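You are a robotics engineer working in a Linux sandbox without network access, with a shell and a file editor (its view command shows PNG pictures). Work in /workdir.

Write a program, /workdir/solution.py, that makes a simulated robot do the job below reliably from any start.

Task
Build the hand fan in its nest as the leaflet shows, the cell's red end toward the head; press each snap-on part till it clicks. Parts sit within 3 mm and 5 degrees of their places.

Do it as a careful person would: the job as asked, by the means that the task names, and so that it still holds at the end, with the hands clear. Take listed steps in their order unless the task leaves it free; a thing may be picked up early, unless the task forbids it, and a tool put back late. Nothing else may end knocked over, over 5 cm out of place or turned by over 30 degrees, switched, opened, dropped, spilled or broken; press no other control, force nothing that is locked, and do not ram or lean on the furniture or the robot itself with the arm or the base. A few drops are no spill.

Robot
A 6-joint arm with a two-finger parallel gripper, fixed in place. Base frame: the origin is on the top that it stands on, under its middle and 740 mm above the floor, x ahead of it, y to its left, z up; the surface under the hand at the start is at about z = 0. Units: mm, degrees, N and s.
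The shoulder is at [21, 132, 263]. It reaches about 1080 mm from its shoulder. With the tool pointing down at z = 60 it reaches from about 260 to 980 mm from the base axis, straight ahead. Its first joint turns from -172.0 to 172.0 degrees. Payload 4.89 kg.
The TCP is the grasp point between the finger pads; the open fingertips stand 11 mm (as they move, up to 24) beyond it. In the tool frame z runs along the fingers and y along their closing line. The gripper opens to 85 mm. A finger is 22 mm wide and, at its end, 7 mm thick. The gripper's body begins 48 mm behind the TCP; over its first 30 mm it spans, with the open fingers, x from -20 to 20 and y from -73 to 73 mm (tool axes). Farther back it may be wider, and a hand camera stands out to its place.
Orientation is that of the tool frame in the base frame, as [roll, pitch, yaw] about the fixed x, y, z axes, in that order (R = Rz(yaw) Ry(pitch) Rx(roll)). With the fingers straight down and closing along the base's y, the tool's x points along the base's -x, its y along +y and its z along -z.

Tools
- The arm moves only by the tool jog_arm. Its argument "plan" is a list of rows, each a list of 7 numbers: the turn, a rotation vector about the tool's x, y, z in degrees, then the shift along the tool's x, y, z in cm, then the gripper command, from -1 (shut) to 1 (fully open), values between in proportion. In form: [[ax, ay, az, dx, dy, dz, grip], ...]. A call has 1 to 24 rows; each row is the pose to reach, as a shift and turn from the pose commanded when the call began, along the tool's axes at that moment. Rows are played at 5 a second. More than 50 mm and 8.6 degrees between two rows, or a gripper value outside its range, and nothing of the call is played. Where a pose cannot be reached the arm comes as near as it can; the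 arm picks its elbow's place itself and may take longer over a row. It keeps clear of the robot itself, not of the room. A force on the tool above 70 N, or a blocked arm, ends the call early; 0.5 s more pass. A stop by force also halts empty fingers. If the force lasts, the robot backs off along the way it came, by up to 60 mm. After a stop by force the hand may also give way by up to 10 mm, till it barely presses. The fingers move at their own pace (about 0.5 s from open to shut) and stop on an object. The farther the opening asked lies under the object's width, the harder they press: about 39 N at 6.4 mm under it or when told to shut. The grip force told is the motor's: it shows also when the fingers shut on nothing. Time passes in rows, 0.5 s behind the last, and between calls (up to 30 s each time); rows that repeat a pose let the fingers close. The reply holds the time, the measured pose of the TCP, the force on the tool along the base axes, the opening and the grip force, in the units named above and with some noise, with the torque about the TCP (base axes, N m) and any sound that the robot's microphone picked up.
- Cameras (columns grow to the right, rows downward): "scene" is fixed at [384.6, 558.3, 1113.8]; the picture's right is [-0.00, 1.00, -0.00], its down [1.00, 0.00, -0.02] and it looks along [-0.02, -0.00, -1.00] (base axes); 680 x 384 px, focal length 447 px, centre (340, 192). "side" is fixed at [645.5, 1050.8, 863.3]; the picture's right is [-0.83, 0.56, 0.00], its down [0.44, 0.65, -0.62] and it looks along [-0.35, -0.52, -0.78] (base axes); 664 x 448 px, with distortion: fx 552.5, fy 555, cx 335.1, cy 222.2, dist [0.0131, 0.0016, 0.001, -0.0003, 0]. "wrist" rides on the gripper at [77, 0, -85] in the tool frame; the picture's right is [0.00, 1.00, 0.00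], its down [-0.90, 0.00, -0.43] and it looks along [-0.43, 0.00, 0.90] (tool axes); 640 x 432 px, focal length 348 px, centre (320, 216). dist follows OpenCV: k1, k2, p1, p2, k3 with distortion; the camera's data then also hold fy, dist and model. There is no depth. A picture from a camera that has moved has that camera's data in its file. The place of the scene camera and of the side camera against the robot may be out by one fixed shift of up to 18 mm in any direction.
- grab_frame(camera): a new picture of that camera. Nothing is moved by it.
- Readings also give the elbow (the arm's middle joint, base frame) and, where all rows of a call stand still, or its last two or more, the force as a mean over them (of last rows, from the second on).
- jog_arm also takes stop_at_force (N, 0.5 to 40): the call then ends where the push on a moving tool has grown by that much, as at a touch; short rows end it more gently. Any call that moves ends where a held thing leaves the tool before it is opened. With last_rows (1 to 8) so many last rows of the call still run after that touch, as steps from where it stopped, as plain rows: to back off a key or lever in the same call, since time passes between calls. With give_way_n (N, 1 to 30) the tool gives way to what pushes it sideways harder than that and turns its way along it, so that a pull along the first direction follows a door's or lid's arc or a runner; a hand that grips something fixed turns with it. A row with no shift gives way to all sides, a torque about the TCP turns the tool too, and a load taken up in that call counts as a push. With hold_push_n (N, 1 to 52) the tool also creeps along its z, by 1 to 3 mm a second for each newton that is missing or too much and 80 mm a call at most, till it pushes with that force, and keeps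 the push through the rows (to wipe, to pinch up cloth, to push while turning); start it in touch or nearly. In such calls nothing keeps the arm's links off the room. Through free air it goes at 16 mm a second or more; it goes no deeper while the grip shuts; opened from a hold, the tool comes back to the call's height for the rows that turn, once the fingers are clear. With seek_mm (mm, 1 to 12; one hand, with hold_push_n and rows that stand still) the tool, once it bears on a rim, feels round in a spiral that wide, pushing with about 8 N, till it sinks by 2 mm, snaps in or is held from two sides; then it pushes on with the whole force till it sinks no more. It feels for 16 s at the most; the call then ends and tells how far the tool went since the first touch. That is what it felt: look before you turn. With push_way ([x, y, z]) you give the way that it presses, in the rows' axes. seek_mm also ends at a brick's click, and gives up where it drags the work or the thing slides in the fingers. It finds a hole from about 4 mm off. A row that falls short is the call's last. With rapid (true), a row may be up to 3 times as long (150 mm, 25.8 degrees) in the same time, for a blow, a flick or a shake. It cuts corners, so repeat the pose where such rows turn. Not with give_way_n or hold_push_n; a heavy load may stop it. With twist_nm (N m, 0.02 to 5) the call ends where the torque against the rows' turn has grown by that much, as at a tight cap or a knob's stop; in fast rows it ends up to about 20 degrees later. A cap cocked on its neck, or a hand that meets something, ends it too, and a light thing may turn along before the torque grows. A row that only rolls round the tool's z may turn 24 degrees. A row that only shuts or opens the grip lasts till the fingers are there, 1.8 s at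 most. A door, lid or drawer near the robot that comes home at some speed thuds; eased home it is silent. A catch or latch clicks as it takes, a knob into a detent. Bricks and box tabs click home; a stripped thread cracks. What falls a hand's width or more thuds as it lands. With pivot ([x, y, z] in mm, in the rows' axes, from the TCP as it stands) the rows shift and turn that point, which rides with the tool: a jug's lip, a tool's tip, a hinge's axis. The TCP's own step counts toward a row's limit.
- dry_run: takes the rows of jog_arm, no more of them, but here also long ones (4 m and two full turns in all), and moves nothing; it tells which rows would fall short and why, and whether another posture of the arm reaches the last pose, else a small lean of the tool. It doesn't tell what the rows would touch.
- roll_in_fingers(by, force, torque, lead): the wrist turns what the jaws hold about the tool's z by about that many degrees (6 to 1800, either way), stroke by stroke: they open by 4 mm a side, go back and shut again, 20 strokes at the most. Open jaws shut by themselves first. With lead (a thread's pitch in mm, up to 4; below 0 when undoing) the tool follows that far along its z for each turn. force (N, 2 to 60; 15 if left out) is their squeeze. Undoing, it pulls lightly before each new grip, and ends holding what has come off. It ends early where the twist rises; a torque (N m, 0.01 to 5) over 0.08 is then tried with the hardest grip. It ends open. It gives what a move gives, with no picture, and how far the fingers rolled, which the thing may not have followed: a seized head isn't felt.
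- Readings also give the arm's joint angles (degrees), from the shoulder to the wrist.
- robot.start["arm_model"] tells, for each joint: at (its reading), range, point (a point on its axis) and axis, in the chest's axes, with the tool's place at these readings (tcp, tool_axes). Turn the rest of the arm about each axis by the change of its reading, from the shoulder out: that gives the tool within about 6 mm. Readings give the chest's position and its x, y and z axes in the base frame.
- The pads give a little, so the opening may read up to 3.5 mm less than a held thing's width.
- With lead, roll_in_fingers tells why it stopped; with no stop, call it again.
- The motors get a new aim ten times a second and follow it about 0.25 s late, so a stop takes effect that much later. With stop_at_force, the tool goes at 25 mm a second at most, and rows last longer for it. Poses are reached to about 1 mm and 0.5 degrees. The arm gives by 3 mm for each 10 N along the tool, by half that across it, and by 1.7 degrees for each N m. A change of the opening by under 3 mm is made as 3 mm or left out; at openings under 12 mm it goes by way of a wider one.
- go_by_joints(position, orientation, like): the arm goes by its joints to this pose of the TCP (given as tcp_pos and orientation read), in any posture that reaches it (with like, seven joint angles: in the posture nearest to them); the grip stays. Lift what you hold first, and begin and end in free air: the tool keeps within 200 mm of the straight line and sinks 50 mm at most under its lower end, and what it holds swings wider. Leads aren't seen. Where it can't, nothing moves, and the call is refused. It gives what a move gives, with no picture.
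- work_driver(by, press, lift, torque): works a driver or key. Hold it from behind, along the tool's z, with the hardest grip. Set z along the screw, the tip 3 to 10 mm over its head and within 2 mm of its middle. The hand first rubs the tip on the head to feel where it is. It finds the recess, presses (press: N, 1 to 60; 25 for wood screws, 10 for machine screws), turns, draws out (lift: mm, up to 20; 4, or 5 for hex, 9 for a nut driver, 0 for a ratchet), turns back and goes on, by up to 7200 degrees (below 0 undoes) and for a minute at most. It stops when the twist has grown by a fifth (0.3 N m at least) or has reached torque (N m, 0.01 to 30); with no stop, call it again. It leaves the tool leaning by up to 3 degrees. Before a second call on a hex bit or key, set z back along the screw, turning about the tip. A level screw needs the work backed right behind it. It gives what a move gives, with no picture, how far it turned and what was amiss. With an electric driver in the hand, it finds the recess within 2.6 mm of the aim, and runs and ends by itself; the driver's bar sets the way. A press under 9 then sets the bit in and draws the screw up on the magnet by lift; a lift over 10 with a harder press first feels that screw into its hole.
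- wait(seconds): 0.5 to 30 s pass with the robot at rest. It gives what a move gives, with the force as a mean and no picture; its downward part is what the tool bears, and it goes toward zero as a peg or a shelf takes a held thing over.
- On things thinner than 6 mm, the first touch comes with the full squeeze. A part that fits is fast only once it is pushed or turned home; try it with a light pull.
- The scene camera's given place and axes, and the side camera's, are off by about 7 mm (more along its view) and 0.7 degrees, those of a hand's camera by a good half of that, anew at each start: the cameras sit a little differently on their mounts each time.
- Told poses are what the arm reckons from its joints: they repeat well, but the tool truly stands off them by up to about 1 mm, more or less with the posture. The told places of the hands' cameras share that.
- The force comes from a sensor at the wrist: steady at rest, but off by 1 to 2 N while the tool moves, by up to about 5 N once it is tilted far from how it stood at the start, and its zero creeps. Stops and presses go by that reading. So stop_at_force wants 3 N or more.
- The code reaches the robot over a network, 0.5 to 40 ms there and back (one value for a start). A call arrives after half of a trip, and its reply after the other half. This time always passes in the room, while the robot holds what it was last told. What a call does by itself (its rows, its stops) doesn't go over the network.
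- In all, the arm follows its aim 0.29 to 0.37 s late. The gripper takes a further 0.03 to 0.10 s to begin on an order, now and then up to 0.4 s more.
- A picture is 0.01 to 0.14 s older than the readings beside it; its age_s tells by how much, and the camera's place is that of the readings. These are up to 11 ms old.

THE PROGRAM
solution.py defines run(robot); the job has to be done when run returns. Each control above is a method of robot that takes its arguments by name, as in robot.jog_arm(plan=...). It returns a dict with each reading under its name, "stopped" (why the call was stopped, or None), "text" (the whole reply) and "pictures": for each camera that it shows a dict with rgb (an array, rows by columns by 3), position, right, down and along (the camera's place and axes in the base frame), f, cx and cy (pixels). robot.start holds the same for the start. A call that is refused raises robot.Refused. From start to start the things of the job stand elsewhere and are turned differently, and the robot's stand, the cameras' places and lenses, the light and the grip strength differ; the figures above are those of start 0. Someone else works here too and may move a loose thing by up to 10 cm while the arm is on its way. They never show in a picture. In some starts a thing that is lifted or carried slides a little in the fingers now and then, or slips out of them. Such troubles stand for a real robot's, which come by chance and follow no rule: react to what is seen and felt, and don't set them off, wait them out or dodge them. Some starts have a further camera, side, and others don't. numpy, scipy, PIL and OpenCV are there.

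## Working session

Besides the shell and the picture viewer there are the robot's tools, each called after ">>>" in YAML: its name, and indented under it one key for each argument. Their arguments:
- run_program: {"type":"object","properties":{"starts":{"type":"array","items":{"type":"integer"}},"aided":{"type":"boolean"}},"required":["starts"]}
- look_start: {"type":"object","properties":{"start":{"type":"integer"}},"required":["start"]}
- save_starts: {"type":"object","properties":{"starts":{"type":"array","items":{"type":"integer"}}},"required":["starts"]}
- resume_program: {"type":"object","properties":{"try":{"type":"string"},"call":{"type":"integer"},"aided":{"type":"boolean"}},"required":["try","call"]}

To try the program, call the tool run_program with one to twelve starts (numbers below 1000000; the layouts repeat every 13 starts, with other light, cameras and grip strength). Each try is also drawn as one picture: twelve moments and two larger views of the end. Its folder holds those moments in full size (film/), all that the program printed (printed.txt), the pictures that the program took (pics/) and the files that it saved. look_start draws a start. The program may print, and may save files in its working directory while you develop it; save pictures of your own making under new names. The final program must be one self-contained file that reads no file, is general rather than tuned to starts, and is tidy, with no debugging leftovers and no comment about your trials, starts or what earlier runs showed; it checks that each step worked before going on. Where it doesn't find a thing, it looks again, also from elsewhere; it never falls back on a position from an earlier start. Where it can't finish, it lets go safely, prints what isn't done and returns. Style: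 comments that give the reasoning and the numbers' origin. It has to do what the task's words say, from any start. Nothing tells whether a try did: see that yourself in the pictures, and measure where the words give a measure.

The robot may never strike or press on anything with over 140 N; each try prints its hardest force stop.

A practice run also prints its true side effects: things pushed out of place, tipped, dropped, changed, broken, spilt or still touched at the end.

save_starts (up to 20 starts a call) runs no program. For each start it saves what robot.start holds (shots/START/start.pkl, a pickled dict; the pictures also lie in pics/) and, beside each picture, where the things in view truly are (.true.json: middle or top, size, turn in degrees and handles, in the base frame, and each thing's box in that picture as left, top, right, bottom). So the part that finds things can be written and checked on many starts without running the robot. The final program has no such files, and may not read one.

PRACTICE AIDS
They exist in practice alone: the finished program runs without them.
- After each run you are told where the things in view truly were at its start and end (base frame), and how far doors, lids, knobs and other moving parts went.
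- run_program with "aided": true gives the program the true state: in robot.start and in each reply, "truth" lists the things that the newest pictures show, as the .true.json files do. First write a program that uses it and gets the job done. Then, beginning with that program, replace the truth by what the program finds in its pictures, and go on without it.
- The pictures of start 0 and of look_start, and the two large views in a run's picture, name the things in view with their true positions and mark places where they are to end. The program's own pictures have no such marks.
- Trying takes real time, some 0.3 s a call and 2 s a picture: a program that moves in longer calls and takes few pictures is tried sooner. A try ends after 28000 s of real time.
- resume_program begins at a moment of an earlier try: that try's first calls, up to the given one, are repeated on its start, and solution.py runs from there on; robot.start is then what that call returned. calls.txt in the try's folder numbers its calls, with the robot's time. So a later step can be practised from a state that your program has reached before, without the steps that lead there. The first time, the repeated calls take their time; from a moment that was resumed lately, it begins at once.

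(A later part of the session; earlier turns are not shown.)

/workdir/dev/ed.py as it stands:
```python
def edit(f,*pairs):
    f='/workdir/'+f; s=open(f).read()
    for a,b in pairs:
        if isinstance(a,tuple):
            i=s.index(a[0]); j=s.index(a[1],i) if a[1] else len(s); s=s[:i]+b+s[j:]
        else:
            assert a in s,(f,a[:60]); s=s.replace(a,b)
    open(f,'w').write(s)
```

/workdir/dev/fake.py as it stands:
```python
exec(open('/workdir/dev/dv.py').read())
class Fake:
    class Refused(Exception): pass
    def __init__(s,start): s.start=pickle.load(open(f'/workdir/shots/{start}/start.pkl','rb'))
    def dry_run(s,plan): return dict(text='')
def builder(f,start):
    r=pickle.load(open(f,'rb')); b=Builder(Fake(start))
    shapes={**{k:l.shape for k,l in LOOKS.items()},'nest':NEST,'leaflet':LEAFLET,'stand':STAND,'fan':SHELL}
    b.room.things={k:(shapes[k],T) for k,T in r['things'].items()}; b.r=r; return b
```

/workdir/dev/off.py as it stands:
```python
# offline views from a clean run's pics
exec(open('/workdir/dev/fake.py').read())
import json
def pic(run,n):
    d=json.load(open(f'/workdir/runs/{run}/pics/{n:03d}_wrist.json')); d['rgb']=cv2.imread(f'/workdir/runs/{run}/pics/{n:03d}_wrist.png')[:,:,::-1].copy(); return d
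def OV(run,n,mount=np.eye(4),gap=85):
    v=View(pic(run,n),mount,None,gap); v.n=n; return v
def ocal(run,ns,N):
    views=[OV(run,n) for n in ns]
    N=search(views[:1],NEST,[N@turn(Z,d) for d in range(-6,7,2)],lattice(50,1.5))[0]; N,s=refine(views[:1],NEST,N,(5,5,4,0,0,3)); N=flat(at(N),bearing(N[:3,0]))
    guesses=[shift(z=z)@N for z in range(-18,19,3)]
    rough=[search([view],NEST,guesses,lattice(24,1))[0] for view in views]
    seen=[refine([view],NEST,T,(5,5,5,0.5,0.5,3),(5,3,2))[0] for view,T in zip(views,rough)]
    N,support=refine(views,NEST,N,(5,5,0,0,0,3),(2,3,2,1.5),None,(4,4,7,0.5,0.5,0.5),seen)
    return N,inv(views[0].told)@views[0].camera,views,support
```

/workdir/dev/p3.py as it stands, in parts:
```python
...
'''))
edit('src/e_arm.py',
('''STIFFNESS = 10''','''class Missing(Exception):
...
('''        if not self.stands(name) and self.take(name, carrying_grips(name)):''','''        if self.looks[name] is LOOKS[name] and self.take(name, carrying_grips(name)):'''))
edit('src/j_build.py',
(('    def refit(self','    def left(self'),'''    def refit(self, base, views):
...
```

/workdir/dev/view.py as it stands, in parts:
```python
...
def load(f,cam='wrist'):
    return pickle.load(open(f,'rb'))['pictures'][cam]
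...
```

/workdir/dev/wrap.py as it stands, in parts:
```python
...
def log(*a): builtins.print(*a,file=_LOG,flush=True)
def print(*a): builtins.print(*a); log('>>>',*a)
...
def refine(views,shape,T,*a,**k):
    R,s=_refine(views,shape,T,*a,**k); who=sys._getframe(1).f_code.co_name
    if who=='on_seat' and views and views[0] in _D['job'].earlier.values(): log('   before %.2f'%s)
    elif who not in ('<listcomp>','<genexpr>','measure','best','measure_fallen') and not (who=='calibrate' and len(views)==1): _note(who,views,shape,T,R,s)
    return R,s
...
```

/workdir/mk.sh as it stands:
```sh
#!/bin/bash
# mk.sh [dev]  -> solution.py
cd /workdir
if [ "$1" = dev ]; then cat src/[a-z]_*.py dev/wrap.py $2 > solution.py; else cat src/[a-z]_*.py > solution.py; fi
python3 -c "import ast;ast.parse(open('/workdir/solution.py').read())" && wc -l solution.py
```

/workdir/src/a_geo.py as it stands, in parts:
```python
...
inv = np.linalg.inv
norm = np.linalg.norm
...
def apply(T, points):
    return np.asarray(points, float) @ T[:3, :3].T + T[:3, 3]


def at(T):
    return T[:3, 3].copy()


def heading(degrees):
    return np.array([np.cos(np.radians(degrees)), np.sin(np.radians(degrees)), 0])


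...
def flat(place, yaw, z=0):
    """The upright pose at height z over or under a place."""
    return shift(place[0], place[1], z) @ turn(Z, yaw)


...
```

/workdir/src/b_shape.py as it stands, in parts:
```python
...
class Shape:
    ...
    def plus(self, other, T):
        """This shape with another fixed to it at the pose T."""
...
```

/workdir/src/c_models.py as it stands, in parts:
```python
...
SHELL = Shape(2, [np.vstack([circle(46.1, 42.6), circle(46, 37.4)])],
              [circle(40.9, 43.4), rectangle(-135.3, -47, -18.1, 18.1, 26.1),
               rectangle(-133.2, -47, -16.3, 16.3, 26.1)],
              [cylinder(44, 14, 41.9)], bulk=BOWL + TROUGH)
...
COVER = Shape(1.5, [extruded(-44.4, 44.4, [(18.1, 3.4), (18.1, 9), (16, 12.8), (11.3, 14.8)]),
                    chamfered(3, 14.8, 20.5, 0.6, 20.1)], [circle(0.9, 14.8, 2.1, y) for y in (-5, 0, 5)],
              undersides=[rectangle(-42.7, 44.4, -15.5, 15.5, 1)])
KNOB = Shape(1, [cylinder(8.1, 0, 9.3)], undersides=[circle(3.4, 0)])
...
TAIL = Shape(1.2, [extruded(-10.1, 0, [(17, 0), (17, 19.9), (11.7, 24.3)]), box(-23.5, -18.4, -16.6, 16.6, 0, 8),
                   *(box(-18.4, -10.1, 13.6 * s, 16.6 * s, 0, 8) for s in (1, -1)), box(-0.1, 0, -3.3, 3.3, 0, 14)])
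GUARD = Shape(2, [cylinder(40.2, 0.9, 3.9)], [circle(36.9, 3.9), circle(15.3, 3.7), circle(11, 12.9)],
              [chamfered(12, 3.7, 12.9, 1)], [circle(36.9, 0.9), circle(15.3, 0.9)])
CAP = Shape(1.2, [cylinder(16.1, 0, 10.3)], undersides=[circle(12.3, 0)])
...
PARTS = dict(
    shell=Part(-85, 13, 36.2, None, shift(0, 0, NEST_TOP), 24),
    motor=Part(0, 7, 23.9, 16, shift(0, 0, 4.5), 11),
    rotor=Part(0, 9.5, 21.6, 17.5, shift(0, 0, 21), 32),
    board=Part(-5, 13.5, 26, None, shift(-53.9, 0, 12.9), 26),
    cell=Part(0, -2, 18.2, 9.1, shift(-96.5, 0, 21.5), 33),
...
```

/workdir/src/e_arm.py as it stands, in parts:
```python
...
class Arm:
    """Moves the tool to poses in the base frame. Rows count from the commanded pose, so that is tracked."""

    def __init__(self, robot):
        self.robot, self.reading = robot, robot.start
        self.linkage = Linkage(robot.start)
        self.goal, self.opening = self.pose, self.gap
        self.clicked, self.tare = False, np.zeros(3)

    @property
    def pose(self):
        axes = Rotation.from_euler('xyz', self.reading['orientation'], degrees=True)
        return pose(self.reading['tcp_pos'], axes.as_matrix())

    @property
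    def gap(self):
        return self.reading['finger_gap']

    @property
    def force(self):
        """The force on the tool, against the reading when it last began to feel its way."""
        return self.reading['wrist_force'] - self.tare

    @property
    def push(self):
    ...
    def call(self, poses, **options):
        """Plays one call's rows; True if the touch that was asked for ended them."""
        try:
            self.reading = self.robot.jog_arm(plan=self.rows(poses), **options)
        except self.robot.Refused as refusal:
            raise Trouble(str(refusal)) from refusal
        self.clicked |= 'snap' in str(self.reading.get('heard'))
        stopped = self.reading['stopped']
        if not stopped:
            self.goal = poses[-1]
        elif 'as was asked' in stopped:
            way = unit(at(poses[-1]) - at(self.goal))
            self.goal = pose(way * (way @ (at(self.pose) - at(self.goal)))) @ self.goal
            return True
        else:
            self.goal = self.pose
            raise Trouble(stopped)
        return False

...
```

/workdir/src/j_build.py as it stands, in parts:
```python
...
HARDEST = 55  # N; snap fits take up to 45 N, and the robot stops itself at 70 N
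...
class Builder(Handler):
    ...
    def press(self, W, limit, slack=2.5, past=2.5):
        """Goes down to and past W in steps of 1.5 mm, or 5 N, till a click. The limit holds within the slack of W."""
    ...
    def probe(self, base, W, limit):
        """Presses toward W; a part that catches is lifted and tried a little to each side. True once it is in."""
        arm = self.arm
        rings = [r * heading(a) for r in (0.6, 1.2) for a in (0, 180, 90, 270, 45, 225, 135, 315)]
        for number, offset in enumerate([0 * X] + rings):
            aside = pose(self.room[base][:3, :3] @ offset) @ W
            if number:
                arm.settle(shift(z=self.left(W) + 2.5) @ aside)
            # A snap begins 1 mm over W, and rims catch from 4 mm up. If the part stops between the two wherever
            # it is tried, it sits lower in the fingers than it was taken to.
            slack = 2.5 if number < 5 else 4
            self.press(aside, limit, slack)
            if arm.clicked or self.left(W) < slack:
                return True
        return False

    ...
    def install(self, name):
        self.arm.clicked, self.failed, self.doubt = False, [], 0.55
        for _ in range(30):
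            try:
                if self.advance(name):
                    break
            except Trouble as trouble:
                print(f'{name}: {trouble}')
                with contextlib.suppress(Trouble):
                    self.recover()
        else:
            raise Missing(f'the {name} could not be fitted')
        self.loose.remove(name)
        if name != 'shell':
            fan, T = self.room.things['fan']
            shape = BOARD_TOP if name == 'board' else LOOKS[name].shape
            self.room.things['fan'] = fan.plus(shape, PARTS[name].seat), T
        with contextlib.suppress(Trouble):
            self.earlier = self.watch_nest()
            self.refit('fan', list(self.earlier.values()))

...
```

View /workdir/runs/070_start90003/film.png

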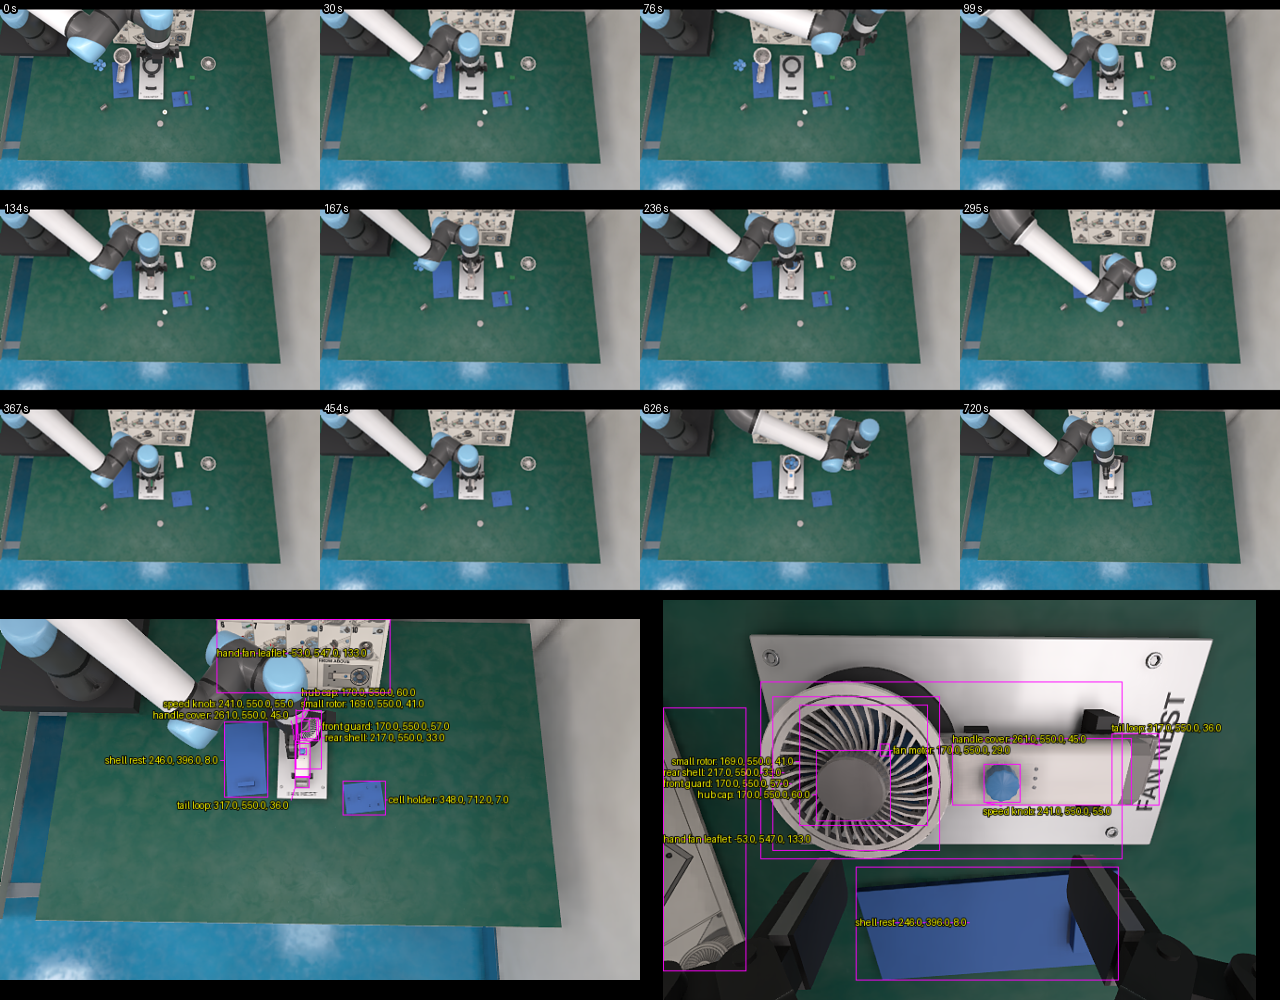

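```bash
cd /workdir; cat > dev/t53.py <<'E'
exec(open('/workdir/dev/off.py').read())
for run,x,y,yaw in (('070_start90003',170,550,180),('070_start610005',170,550,180),('070_start870006',70,550,180),('069_start223',120,500,180),('068_start214',169,550,180),('069_start221',170,500,180)):
    ns=sorted(int(os.path.basename(f).split('_')[0]) for f in glob.glob(f'/workdir/runs/{run}/pics/*_wrist.png'))[1:]
    N,m,_,s=ocal(run,ns[:5],flat((x,y,0),yaw))
    out=[]
    for last in (ns[-4:],):
        views=[OV(run,n,m) for n in last]
        fan=SHELL.plus(COVER,PARTS['cover'].seat).plus(TAIL,PARTS['tail'].seat).plus(GUARD,PARTS['guard'].seat).plus(CAP,PARTS['cap'].seat)
        F,s1=refine(views,fan,N@PARTS['shell'].seat,(1,1,1,.3,.3,.7),(4,3,2,1.5))
        K,s2=refine(views,KNOB,F@PARTS['knob'].seat,(2,2,2,0,0,0),(3,2,1.5))
        out.append('knob off seat %s sup %.2f %.2f'%(apply(inv(F@PARTS['knob'].seat),at(K)),s1,s2))
    print(run,'cal %.2f'%s,*out)
E
python3 dev/t53.py; grep -h -A12 "== knob" runs/060_*/log.txt | grep press | cut -c1-200
```

```text
070_start90003 cal 0.92 knob off seat [-0.28 -0.01  1.27] sup 0.66 0.89
070_start610005 cal 0.91 knob off seat [-0.18  0.07  0.49] sup 0.72 0.92
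070_start870006 cal 0.92 knob off seat [-0.23  0.07  0.22] sup 0.69 0.88
069_start223 cal 0.90 knob off seat [-0.22  0.02  0.33] sup 0.72 0.86
068_start214 cal 0.89 knob off seat [-0.07 -0.01  0.76] sup 0.74 0.92
069_start221 cal 0.93 knob off seat [-0.17  0.03  0.47] sup 0.77 0.93
  press 2.0(0.2,0.0) 1.8(0.1,-0.1)F5,3,1 1.7(0.2,-0.4)F7,1,1 1.6(0.2,-0.5)F10,1,3 1.5(0.2,-0.4)F15,2,2 1.3(0.1,-0.4)F17,3,2 0.5(0.4,-0.5)F20,1,3 CLICK gap 16.0
  press 2.5(0.2,0.2) 1.6(0.0,0.1)F3,1,0 1.6(-0.1,-0.1)F4,1,1 1.5(-0.1,-0.4)F9,2,2 1.4(0.0,-0.3)F12,0,1 0.2(0.2,-0.0)F14,-0,2 CLICK gap 15.6
  press 4.9(-0.5,0.3) 4.4(0.1,-0.5)F4,0,0 1.5(0.6,-0.1) 1.3(0.6,-0.0)F3,1,0 1.2(0.5,0.3)F6,3,-0 1.1(0.5,0.2)F11,2,0 1.0(0.6,0.2)F14,2,-0 0.0(0.7,0.1)F17,3,-1 CLICK gap 15.6
  press 2.3(-0.1,-0.4) 1.7(-0.1,-0.3)F3,-2,1 1.6(-0.2,0.1)F6,-1,-2 1.6(-0.2,-0.2)F9,-2,2 1.5(-0.4,-0.4)F14,-0,2 1.4(-0.4,-0.3)F16,-2,1 1.4(-0.4,-0.3)F18,-2,1 0.2(-0.4,-0.2)F22,-3,2 CLICK gap 15.6
  press 2.1(0.1,0.2) 1.4(0.1,0.1)F3,-1,-0 1.3(-0.0,-0.0)F5,0,0 1.2(0.3,0.3)F10,-2,-2 1.1(0.3,0.2)F13,-1,-1 1.0(0.3,0.2)F15,-2,-2 -0.1(0.5,0.1)F18,-2,-3 CLICK gap 15.5
  press 1.5(0.2,-0.0) 1.1(0.0,-0.8)F3,0,1 1.0(0.0,-0.8)F7,0,2 1.0(0.0,-0.8)F10,0,2 0.9(-0.0,-0.7)F12,1,1 0.8(0.0,-0.8)F16,0,2 0.8(0.0,-0.8)F19,0,3 -0.4(0.1,-0.6)F22,-1,4 CLICK gap 15.5
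```

```bash
cd /workdir; awk '{printf "%s:%s:%s ", $1,$2,substr($4,1,1)} END{print ""}' runs/070_start90003/calls.txt | tr ' ' '\n' | sed -n '330,470p' | tr '\n' ' '; python3 - <<'E'
import glob,json,os
for f in sorted(glob.glob('/workdir/runs/070_start90003/pics/*_wrist.json'),key=lambda f:int(os.path.basename(f).split('_')[0]))[-36:]:
    print(os.path.basename(f)[:3],json.load(open(f))['position'],end='; ')
E
grep -c grab_frame runs/070_start90003/calls.txt; grep grab_frame runs/070_start90003/calls.txt | tail -36 | awk '{printf "%s ",$1}'
```

```text
330:426.8:d 331:430.7:j 332:430.7:g 333:431.1:d 334:433.6:j 335:433.6:g 336:434.6:j 337:436.9:j 338:436.9:g 339:438.1:j 340:439.1:j 341:439.2:d 342:444.2:j 343:444.3:g 344:445.2:j 345:446.1:j 346:446.9:j 347:447.8:j 348:448.6:j 349:449.5:j 350:450.4:j 351:451.2:j 352:452.1:j 353:452.9:j 354:453.8:j 355:454.6:j 356:455.5:j 357:456.4:j 358:457.2:j 359:458.1:j 360:458.9:j 361:459.8:j 362:460.6:j 363:461.5:j 364:462.6:j 365:463.8:j 366:463.9:d 367:466.3:j 368:466.4:g 369:466.4:d 370:470.3:j 371:470.3:g 372:470.4:d 373:474.2:j 374:474.3:g 375:474.4:d 376:478.2:j 377:478.2:g 378:478.9:d 379:484.6:j 380:488.2:j 381:488.3:g 382:489.2:j 383:491.6:j 384:491.7:g 385:492.8:j 386:493.7:j 387:493.7:d 388:499.2:j 389:500.1:j 390:500.1:g 391:501.0:j 392:501.9:j 393:502.8:j 394:503.6:j 395:504.5:j 396:505.3:j 397:506.2:j 398:507.1:j 399:507.9:j 400:508.8:j 401:509.6:j 402:510.5:j 403:511.3:j 404:512.2:j 405:513.1:j 406:513.9:j 407:514.8:j 408:515.7:j 409:516.6:j 410:517.4:j 411:518.3:j 412:519.2:j 413:520.0:j 414:520.9:j 415:521.7:j 416:522.6:j 417:523.4:j 418:524.3:j 419:525.4:j 420:526.6:j 421:526.7:d 422:532.4:j 423:536.0:j 424:536.0:g 425:536.1:d 426:540.0:j 427:540.0:g 428:540.1:d 429:543.9:j 430:544.0:g 431:544.0:d 432:547.9:j 433:547.9:g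 434:548.3:d 435:553.6:j 436:553.6:g 437:554.6:j 438:556.8:j 439:556.8:g 440:558.0:j 441:558.9:j 442:558.9:d 443:564.4:j 444:569.9:j 445:570.7:j 446:570.8:g 447:571.7:j 448:572.6:j 449:573.4:j 450:574.3:j 451:575.1:j 452:576.0:j 453:576.9:j 454:577.7:j 455:578.6:j 456:579.4:j 457:580.3:j 458:581.1:j 459:582.0:j 460:582.9:j 461:583.7:j 462:584.6:j 463:585.4:j 464:586.3:j 465:587.1:j 466:588.0:j 467:588.9:j 468:589.7:j 469:590.6:j 470:591.4:j 371 [272.0, 555.2, 200.3]; 374 [207.6, 709.7, 152.4]; 377 [207.8, 710.4, 113.1]; 382 [338.1, 552.3, 164.5]; 408 [271.8, 555.2, 199.7]; 411 [219.3, 501.5, 200.2]; 414 [165.2, 555.7, 200.7]; 418 [217.6, 609.5, 199.7]; 422 [472.0, 845.2, 152.2]; 425 [473.3, 843.9, 111.9]; 431 [317.2, 552.1, 174.7]; 467 [218.6, 609.2, 199.3]; 470 [164.8, 555.2, 199.7]; 473 [217.9, 500.7, 200.1]; 476 [271.3, 554.9, 200.1]; 479 [343.0, 259.0, 152.6]; 482 [341.2, 257.4, 112.3]; 490 [394.0, 552.2, 169.0]; 528 [271.6, 554.3, 200.1]; 531 [217.7, 501.5, 200.5]; 534 [163.9, 555.3, 200.5]; 537 [217.8, 609.9, 200.2]; 541 [223.0, 858.0, 155.3]; 545 [223.1, 857.9, 115.4]; 550 [245.2, 551.5, 179.0]; 575 [217.3, 608.8, 199.9]; 578 [164.0, 555.2, 200.6]; 581 [217.5, 501.3, 200.1]; 584 [271.3, 554.2, 200.2]; 587 [555.5, 603.5, 151.4]; 590 [555.7, 601.7, 111.8]; 595 [245.7, 551.4, 184.0]; 616 [271.6, 554.2, 198.9]; 619 [218.0, 501.1, 199.6]; 622 [163.8, 554.7, 200.5]; 625 [217.3, 609.4, 199.0]; 99
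332 335 338 343 368 371 374 377 381 384 390 424 427 430 433 436 439 446 483 486 489 492 496 499 504 528 531 534 537 540 543 548 568 571 574 577 
```

```bash
cd /workdir; cp solution.py old/solution_final.py; cat > solution.py <<'E'
def run(robot):
    r=robot.start
    print({k:r.get(k) for k in ('tcp_pos','wrist_force','finger_gap','heard','stopped')})
E
```

```text
(no output)
```

>>> resume_program:
  try: "070_start90003"
  call: 417

```text
start 90003: the program ran to its end; ended at 523 s after 0 calls; force stops 0; side effects: hf knob is still touched; picture: runs/071_start90003/film.png
truly, at the start (base frame, mm): rear shell middle [179.0, 393.0, 24.0], turned 85.0 degrees; circuit board middle [231.0, 768.0, 3.0], turned 88.0 degrees; fan motor middle [422.0, 623.0, 12.0], turned -30.0 degrees; small rotor middle [168.0, 267.0, 8.0], turned 84.0 degrees; battery cell middle [345.0, 734.0, 15.0], turned 97.0 degrees; handle cover middle [132.0, 698.0, 10.0], turned 98.0 degrees; speed knob middle [398.0, 843.0, 5.0], turned -32.0 degrees; tail loop middle [400.0, 307.0, 12.0], turned -49.0 degrees; front guard middle [148.0, 858.0, 7.0], turned 176.0 degrees; hub cap middle [480.0, 600.0, 5.0], turned 44.0 degrees; cell holder middle [348.0, 712.0, 7.0], turned 97.0 degrees; shell rest middle [246.0, 396.0, 8.0], turned 96.0 degrees; hand fan leaflet middle [-53.0, 547.0, 133.0], turned 89.0 degrees
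truly, at the end (base frame, mm): rear shell middle [217.0, 550.0, 33.0], turned 90.0 degrees; circuit board middle [226.0, 550.0, 35.0], turned 90.0 degrees; fan motor middle [170.0, 550.0, 29.0], turned -30.0 degrees; small rotor middle [169.0, 550.0, 41.0], turned 78.0 degrees; battery cell middle [267.0, 550.0, 33.0], turned 90.0 degrees; handle cover middle [261.0, 550.0, 45.0], turned 90.0 degrees; speed knob middle [240.0, 550.0, 55.0], turned -37.0 degrees; tail loop middle [400.0, 307.0, 12.0], turned -49.0 degrees; front guard middle [148.0, 858.0, 7.0], turned 176.0 degrees; hub cap middle [480.0, 600.0, 5.0], turned 44.0 degrees; shell rest middle [246.0, 396.0, 8.0], turned 96.0 degrees; cell holder middle [348.0, 712.0, 7.0], turned 97.0 degrees; hand fan leaflet middle [-53.0, 547.0, 133.0], turned 89.0 degrees
{'tcp_pos': [239.9, 550.1, 73.4], 'wrist_force': [1.1, 1.3, 6.1], 'finger_gap': 15.6, 'heard': 'pop', 'stopped': None}
```

>>> resume_program:
  try: "070_start90003"
  call: 416

```text
start 90003: the program ran to its end; ended at 523 s after 0 calls; force stops 0; side effects: hf cover is still touched; hf knob is still touched; picture: runs/072_start90003/film.png
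truly, at the start (base frame, mm): rear shell middle [179.0, 393.0, 24.0], turned 85.0 degrees; circuit board middle [231.0, 768.0, 3.0], turned 88.0 degrees; fan motor middle [422.0, 623.0, 12.0], turned -30.0 degrees; small rotor middle [168.0, 267.0, 8.0], turned 84.0 degrees; battery cell middle [345.0, 734.0, 15.0], turned 97.0 degrees; handle cover middle [132.0, 698.0, 10.0], turned 98.0 degrees; speed knob middle [398.0, 843.0, 5.0], turned -32.0 degrees; tail loop middle [400.0, 307.0, 12.0], turned -49.0 degrees; front guard middle [148.0, 858.0, 7.0], turned 176.0 degrees; hub cap middle [480.0, 600.0, 5.0], turned 44.0 degrees; cell holder middle [348.0, 712.0, 7.0], turned 97.0 degrees; shell rest middle [246.0, 396.0, 8.0], turned 96.0 degrees; hand fan leaflet middle [-53.0, 547.0, 133.0], turned 89.0 degrees
truly, at the end (base frame, mm): rear shell middle [217.0, 550.0, 33.0], turned 90.0 degrees; circuit board middle [226.0, 550.0, 35.0], turned 90.0 degrees; fan motor middle [170.0, 550.0, 29.0], turned -30.0 degrees; small rotor middle [169.0, 550.0, 41.0], turned 78.0 degrees; battery cell middle [267.0, 550.0, 33.0], turned 90.0 degrees; handle cover middle [261.0, 550.0, 45.0], turned 90.0 degrees; speed knob middle [241.0, 550.0, 54.0], turned -37.0 degrees; tail loop middle [400.0, 307.0, 12.0], turned -49.0 degrees; front guard middle [148.0, 858.0, 7.0], turned 176.0 degrees; hub cap middle [480.0, 600.0, 5.0], turned 44.0 degrees; shell rest middle [246.0, 396.0, 8.0], turned 96.0 degrees; cell holder middle [348.0, 712.0, 7.0], turned 97.0 degrees; hand fan leaflet middle [-53.0, 547.0, 133.0], turned 89.0 degrees
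{'tcp_pos': [240.0, 550.5, 72.5], 'wrist_force': [1.6, 4.0, 6.7], 'finger_gap': 15.6, 'heard': None, 'stopped': None}
```

```bash
cd /workdir; grep -H "HEARD" runs/0[3-6]*/log.txt | grep -v "HEARD None" | sed 's/.*HEARD \([a-z, ]*\) F.*/\1/' | sort | uniq -c; grep -H -B3 -A3 "HEARD.*pop" runs/0[2-6]*/log.txt | cut -c1-260 | head -60; grep -l -i pop runs/*/printed.txt | head; sed -n 404,420p runs/070_start90003/calls.txt
```

```text
      2 pop
     19 snap
      1 thud
runs/059_start140/log.txt-   fit in_hand CAP ['098'] [550.62  30.27  71.81] yaw -90.7 tilt [-0.02 -0.13] moved [ 0.2   0.04 -0.05  0.05 -0.31  0.  ] sup 0.72 
runs/059_start140/log.txt-   fit refit FAN ['098'] [550.23  30.02  12.36] yaw 89.5 tilt [ 0.   -0.02] moved [ 0.27  0.09  0.16  0.   -0.02  0.01] sup 0.88 
runs/059_start140/log.txt-  press 7.7(-0.3,0.7) 7.3(0.0,-0.3)F4,0,3 4.6(0.1,-0.1) 3.5(0.4,0.1) 1.5(0.2,-0.1) .. -2.3(0.1,-0.0)F28,1,2 -2.5(0.1,0.2)F31,1,2 -2.9(0.2,0.2)F36,2,3 CLICK gap 31.6
runs/059_start140/log.txt:   #649 STOP None HEARD pop F [2.5, 0.3, 9.8] gap 31.6 tcp [549.5, 29.6, 77.9]
runs/059_start140/log.txt-   fit refit FAN ['099', '100', '101', '102'] [550.31  29.89  12.44] yaw 89.5 tilt [0.03 0.11] moved [-0.13 -0.09  0.24  0.03  0.11  0.07] sup 0.70 
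runs/059_start140/log.txt->>> The fan is built.
runs/059_start140/log.txt-mount [-0.02 -0.9  -4.99 -0.14 -0.31  0.37] time 896.8 cpu 49 pictures 102 calls 664
--
runs/060_start137/log.txt-   fit in_hand CAP ['130'] [ 70.37 550.4   71.56] yaw 0.1 tilt [ 0.14 -0.57] moved [ 0.2   0.16 -0.22  0.05 -0.68 -0.05] sup 0.70 
runs/060_start137/log.txt-   fit refit FAN ['130'] [ 69.93 550.44  12.02] yaw 179.8 tilt [0. 0.] moved [ 0.06 -0.19 -0.18  0.    0.    0.03] sup 0.91 
runs/060_start137/log.txt-  press 2.5(0.1,-0.4) 1.7(0.2,-0.5)F3,0,1 1.6(-0.1,-0.3)F5,2,1 1.5(0.1,-0.4)F9,-0,1 1.4(0.3,-0.5)F12,-0,2 .. -2.0(0.1,0.0)F24,-0,1 -2.4(-0.1,-0.2)F27,0,2 -2.8(0.0,-0.2)F31,1,2 CLICK gap 31.3
runs/060_start137/log.txt:   #723 STOP None HEARD pop F [-0.7, 3.0, 8.9] gap 31.3 tcp [70.4, 550.0, 78.5]
runs/060_start137/log.txt-   fit refit FAN ['131', '132', '133', '134'] [ 70.02 550.46  12.44] yaw 179.9 tilt [-0.06  0.09] moved [-0.09 -0.02  0.24 -0.06  0.09  0.05] sup 0.76 
runs/060_start137/log.txt->>> The fan is built.
runs/060_start137/log.txt-mount [-0.56  3.41  1.83  0.04 -0.34  0.09] time 1066.9 cpu 132 pictures 134 calls 739
runs/071_start90003/printed.txt
404 512.2 s jog_arm
405 513.1 s jog_arm
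406 513.9 s jog_arm
407 514.8 s jog_arm
408 515.7 s jog_arm
409 516.6 s jog_arm
410 517.4 s jog_arm
411 518.3 s jog_arm
412 519.2 s jog_arm
413 520.0 s jog_arm
414 520.9 s jog_arm
415 521.7 s jog_arm
416 522.6 s jog_arm
417 523.4 s jog_arm
418 524.3 s jog_arm
419 525.4 s jog_arm
420 526.6 s jog_arm
```

>>> resume_program:
  try: "070_start90003"
  call: 415

```text
start 90003: the program ran to its end; ended at 522 s after 0 calls; force stops 0; side effects: hf cover is still touched; hf knob is still touched; picture: runs/073_start90003/film.png
truly, at the start (base frame, mm): rear shell middle [179.0, 393.0, 24.0], turned 85.0 degrees; circuit board middle [231.0, 768.0, 3.0], turned 88.0 degrees; fan motor middle [422.0, 623.0, 12.0], turned -30.0 degrees; small rotor middle [168.0, 267.0, 8.0], turned 84.0 degrees; battery cell middle [345.0, 734.0, 15.0], turned 97.0 degrees; handle cover middle [132.0, 698.0, 10.0], turned 98.0 degrees; speed knob middle [398.0, 843.0, 5.0], turned -32.0 degrees; tail loop middle [400.0, 307.0, 12.0], turned -49.0 degrees; front guard middle [148.0, 858.0, 7.0], turned 176.0 degrees; hub cap middle [480.0, 600.0, 5.0], turned 44.0 degrees; cell holder middle [348.0, 712.0, 7.0], turned 97.0 degrees; shell rest middle [246.0, 396.0, 8.0], turned 96.0 degrees; hand fan leaflet middle [-53.0, 547.0, 133.0], turned 89.0 degrees
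truly, at the end (base frame, mm): rear shell middle [217.0, 550.0, 33.0], turned 90.0 degrees; circuit board middle [226.0, 550.0, 35.0], turned 90.0 degrees; fan motor middle [170.0, 550.0, 29.0], turned -30.0 degrees; small rotor middle [169.0, 550.0, 41.0], turned 78.0 degrees; battery cell middle [267.0, 550.0, 33.0], turned 90.0 degrees; handle cover middle [261.0, 550.0, 45.0], turned 90.0 degrees; speed knob middle [241.0, 550.0, 54.0], turned -37.0 degrees; tail loop middle [400.0, 307.0, 12.0], turned -49.0 degrees; front guard middle [148.0, 858.0, 7.0], turned 176.0 degrees; hub cap middle [480.0, 600.0, 5.0], turned 44.0 degrees; shell rest middle [246.0, 396.0, 8.0], turned 96.0 degrees; cell holder middle [348.0, 712.0, 7.0], turned 97.0 degrees; hand fan leaflet middle [-53.0, 547.0, 133.0], turned 89.0 degrees
{'tcp_pos': [240.0, 550.8, 72.4], 'wrist_force': [-1.5, -1.0, 26.4], 'finger_gap': 15.6, 'heard': 'snap', 'stopped': None}
```

```bash
cd /workdir; ./mk.sh; cmp solution.py old/solution_final.py && echo restored
grep -h "HEARD snap" runs/0[3-6]*/log.txt | cut -c1-200 | sed 's/#[0-9]* //; s/row [0-9]*/row N/; s/ F \[.*//' | sort | uniq -c
grep -H "HEARD snap" runs/0[3-6]*/log.txt | cut -c1-230 | head -20
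python3 - <<'E'
import glob,re,collections
S=collections.defaultdict(list); N=collections.Counter()
for f in sorted(glob.glob('/workdir/runs/0[456]*/log.txt')):
    part=None; ph=False
    for l in open(f):
        if l.startswith('=='): part=l.split()[1]; ph=False
        if 'push_home' in l: ph=True
        if l.startswith('  take'): ph=False
        if l.startswith('  press') and part not in ('shell','board'):
            z=[float(x) for x in re.findall(r'(-?\d+\.\d)\(',l)]; F=re.findall(r'F(-?\d+),',l)
            if 'CLICK' in l and len(z)>1 and not ph: S[part].append((z[-2],z[-1],int(F[-1]) if F else 0))
            N[part,ph,'CLICK' in l]+=1
for p,v in S.items(): print(p,len(v),'lowest pre-click:',sorted(v)[:9])
print(sorted(N.items()))
E
```

```text
1920 solution.py
restored
     19    STOP None HEARD snap
runs/030_start13/log.txt:   #80 STOP None HEARD snap F [-2.3, -5.4, 21.9] gap 23.7 tcp [168.4, 500.3, 47.7]
runs/030_start13/log.txt:   #108 STOP None HEARD snap F [-4.1, -8.3, 30.6] gap 21.6 tcp [169.9, 500.4, 66.9]
runs/030_start13/log.txt:   #217 STOP None HEARD snap F [-0.2, 0.5, 3.5] gap 0.0 tcp [265.2, 501.0, 67.1]
runs/030_start13/log.txt:   #240 STOP None HEARD snap F [-4.0, -3.2, 16.8] gap 36.0 tcp [259.6, 500.4, 60.5]
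runs/030_start13/log.txt:   #281 STOP None HEARD snap F [-3.4, -3.6, 16.0] gap 15.6 tcp [239.1, 500.2, 74.7]
runs/030_start13/log.txt:   #335 STOP None HEARD snap F [-3.1, -4.4, 25.9] gap 34.5 tcp [316.1, 500.6, 51.2]
runs/030_start13/log.txt:   #363 STOP None HEARD snap F [-5.1, -6.6, 35.0] gap 23.7 tcp [168.3, 500.3, 80.6]
runs/030_start13/log.txt:   #394 STOP None HEARD snap F [-3.0, -3.2, 23.8] gap 31.5 tcp [169.0, 500.2, 81.1]
runs/030_start14/log.txt:   #118 STOP None HEARD snap F [-6.1, 3.4, 19.8] gap 23.5 tcp [622.6, -155.1, 47.6]
runs/030_start14/log.txt:   #168 STOP None HEARD snap F [-8.3, 3.8, 30.9] gap 21.5 tcp [621.7, -155.4, 67.2]
runs/030_start14/log.txt:   #267 STOP None HEARD snap F [0.2, 0.2, 2.9] gap 0.0 tcp [553.9, -223.5, 67.1]
runs/030_start14/log.txt:   #290 STOP None HEARD snap F [-7.1, 3.9, 21.5] gap 36.0 tcp [558.9, -219.6, 60.1]
runs/030_start15/log.txt:   #83 STOP None HEARD snap F [-1.9, -2.5, 4.3] gap 23.8 tcp [118.6, 500.2, 47.8]
runs/030_start15/log.txt:   #131 STOP None HEARD snap F [0.8, -6.6, 32.3] gap 21.4 tcp [118.4, 500.1, 67.0]
runs/030_start17/log.txt:   #86 STOP None HEARD snap F [-3.0, -7.7, 24.1] gap 23.7 tcp [170.2, 549.9, 48.8]
runs/030_start17/log.txt:   #133 STOP None HEARD snap F [-3.9, -9.8, 36.5] gap 21.6 tcp [170.0, 549.9, 67.3]
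runs/030_start17/log.txt:   #230 STOP None HEARD snap F [-0.3, 0.2, 3.9] gap 0.0 tcp [265.6, 549.7, 66.3]
runs/030_start17/log.txt:   #252 STOP None HEARD snap F [-4.4, -1.3, 16.0] gap 35.9 tcp [261.7, 549.7, 61.1]
runs/030_start17/log.txt:   #319 STOP None HEARD snap F [-0.6, -3.4, 24.4] gap 15.6 tcp [239.1, 549.9, 76.1]
motor 45 lowest pre-click: [(0.3, -0.4, 19), (0.5, -0.5, 21), (0.6, -0.4, 26), (0.6, -0.1, 15), (0.6, -0.1, 28), (0.7, -0.5, 19), (0.7, -0.3, 16), (0.7, -0.3, 25), (0.7, -0.1, 21)]
rotor 43 lowest pre-click: [(-0.9, -1.7, 26), (-0.1, -1.6, 41), (0.2, -0.9, 36), (0.5, -0.6, 35), (0.7, -0.2, 25), (0.8, -0.3, 23), (0.8, -0.3, 31), (0.8, -0.2, 35), (0.8, -0.0, 35)]
cover 41 lowest pre-click: [(-0.4, -1.5, 26), (-0.3, -2.5, 20), (-0.3, -1.3, 26), (-0.2, -2.0, 25), (0.5, -0.7, 15), (0.6, -0.1, 24), (0.7, -0.3, 16), (0.7, 0.0, 23), (0.8, -0.1, 28)]
knob 38 lowest pre-click: [(-1.1, -2.0, 27), (0.4, -0.4, 28), (0.6, -0.4, 24), (0.6, -0.2, 22), (0.6, -0.1, 23), (0.7, -0.2, 26), (0.8, -0.4, 22), (0.8, -0.2, 18), (0.8, -0.1, 29)]
tail 40 lowest pre-click: [(0.8, 0.0, 27), (0.8, 0.0, 30), (0.9, -0.1, 19), (0.9, 0.0, 35), (0.9, 0.1, 26), (0.9, 0.1, 26), (1.0, -0.0, 26), (1.0, 0.1, 19), (1.0, 0.1, 29)]
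guard 40 lowest pre-click: [(0.4, -0.3, 38), (0.7, -0.3, 25), (0.7, -0.2, 36), (0.7, -0.1, 39), (0.8, -0.2, 24), (0.8, -0.1, 38), (0.9, -0.3, 38), (0.9, -0.2, 27), (0.9, -0.2, 27)]
cap 39 lowest pre-click: [(-2.5, -2.9, 36), (-2.4, -2.8, 31), (-1.8, -3.1, 26), (-0.2, -2.3, 25), (0.3, -0.4, 24), (0.4, -0.5, 15), (0.5, -0.3, 26), (0.5, 0.1, 18), (0.6, -0.2, 24)]
[(('cap', False, False), 1), (('cap', False, True), 39), (('cap', True, True), 1), (('cell', False, False), 41), (('cell', True, True), 40), (('cover', False, False), 6), (('cover', False, True), 41), (('guard', False, False), 5), (('guard', False, True), 40), (('knob', False, False), 3), (('knob', False, True), 38), (('knob', True, True), 2), (('motor', False, True), 45), (('rotor', False, False), 4), (('rotor', False, True), 43), (('tail', False, False), 142), (('tail', False, True), 40)]
```

```bash
cd /workdir; python3 - <<'E'
exec(open('/workdir/dev/ed.py').read())
edit('src/e_arm.py',
("        self.clicked, self.tare = False, np.zeros(3)\n","        self.clicks, self.tare = 0, np.zeros(3)\n"),
('''    @property
    def push(self):
        return self.force[2]
''','''    @property
    def push(self):
        return self.force[2]

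    @property
    def clicked(self):
        return self.clicks > 0
'''),
("        self.clicked |= 'snap' in str(self.reading.get('heard'))\n",
 "        # A part snaps as it goes home, and pops if it comes loose again.\n"
 "        heard = str(self.reading.get('heard'))\n"
 "        self.clicks += heard.count('snap') - heard.count('pop')\n"))
edit('src/j_build.py',
("self.arm.clicked, self.failed, self.doubt = False, [], 0.55","self.arm.clicks, self.failed, self.doubt = 0, [], 0.55"),
('''        rings = [r * heading(a) for r in (0.6, 1.2) for a in (0, 180, 90, 270, 45, 225, 135, 315)]
''','''        rings = [r * heading(a) for r in (0.6, 1.2) for a in (0, 180, 90, 270, 45, 225, 135, 315)]
        # The fingertips clear the fan by under 2 mm when they seat the knob or the cap. If that slides up the pads
        # and they bear on the fan, they pry it off again; so it is rather let go and pushed home from above.
        past = 0 if self.load in ('knob', 'cap') else 2.5
'''),
("            self.press(aside, limit, slack)\n","            self.press(aside, limit, slack, past)\n"))
E
grep -n "clicked\b" dev/wrap.py | head; cat > dev/x13.py <<'E'

# start 137/140: old deep press, to provoke pops; others: never click in the grip, so push_home does all
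_press=Builder.press
def _p(self,W,limit,slack=2.5,past=2.5):
    if self.load in ('knob','cap') and MODE[0]=='deep': past=4
    if self.load in ('motor','rotor','cover','knob','tail','guard','cap') and MODE[0]=='soft' and limit==HARDEST: limit=5
    return _press(self,W,limit,slack,past)
Builder.press=_p
import os
MODE=['deep' if any(k in os.getcwd() for k in ('137','140','90003')) else 'soft']
_r2=run
def run(robot):
    key=tuple(round(x) for x in robot.start['tcp_pos']); print(os.getcwd(),key,MODE); _r2(robot)
E
cat > solution.py <<'E'
import os
def run(robot):
    print(os.getcwd(), robot.start['tcp_pos'])
E
python3 - <<'E'
import pickle,glob,json
for r in ('060_start137','059_start140','070_start90003'):
    print(r,json.load(open(f'/workdir/runs/{r}/pics/000_wrist.json'))['position'])
E
./mk.sh; awk 'length>120' solution.py
```

```text
85:        log('  press',' '.join(S if len(S)<9 else S[:5]+['..']+S[-3:]),'CLICK'*s.clicked,'gap',s.gap)
89:    if s.arm.clicked and 0:
060_start137 [-211.7, 421.5, 350.0]
059_start140 [494.4, -152.4, 345.4]
070_start90003 [197.9, 586.2, 433.8]
1929 solution.py
```

```bash
cd /workdir; cat > dev/x13.py <<'E'

# 'deep': old deep press, to provoke pops; 'soft': never click in the grip, so push_home does all
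_press=Builder.press; MODE=['soft']
def _p(self,W,limit,slack=2.5,past=2.5):
    if self.load in ('knob','cap') and MODE[0]=='deep': past=4
    if self.load and MODE[0]=='soft' and limit==HARDEST: limit=5
    return _press(self,W,limit,slack,past)
Builder.press=_p
_r2=run
def run(robot):
    p=robot.start['pictures']['wrist']['position']
    if any(norm(np.subtract(p,q))<3 for q in ([-211.7,421.5,350.0],[494.4,-152.4,345.4],[197.9,586.2,433.8])): MODE[0]='deep'
    print(MODE); _r2(robot)
E
./mk.sh dev dev/x13.py
```

```text
2056 solution.py
```

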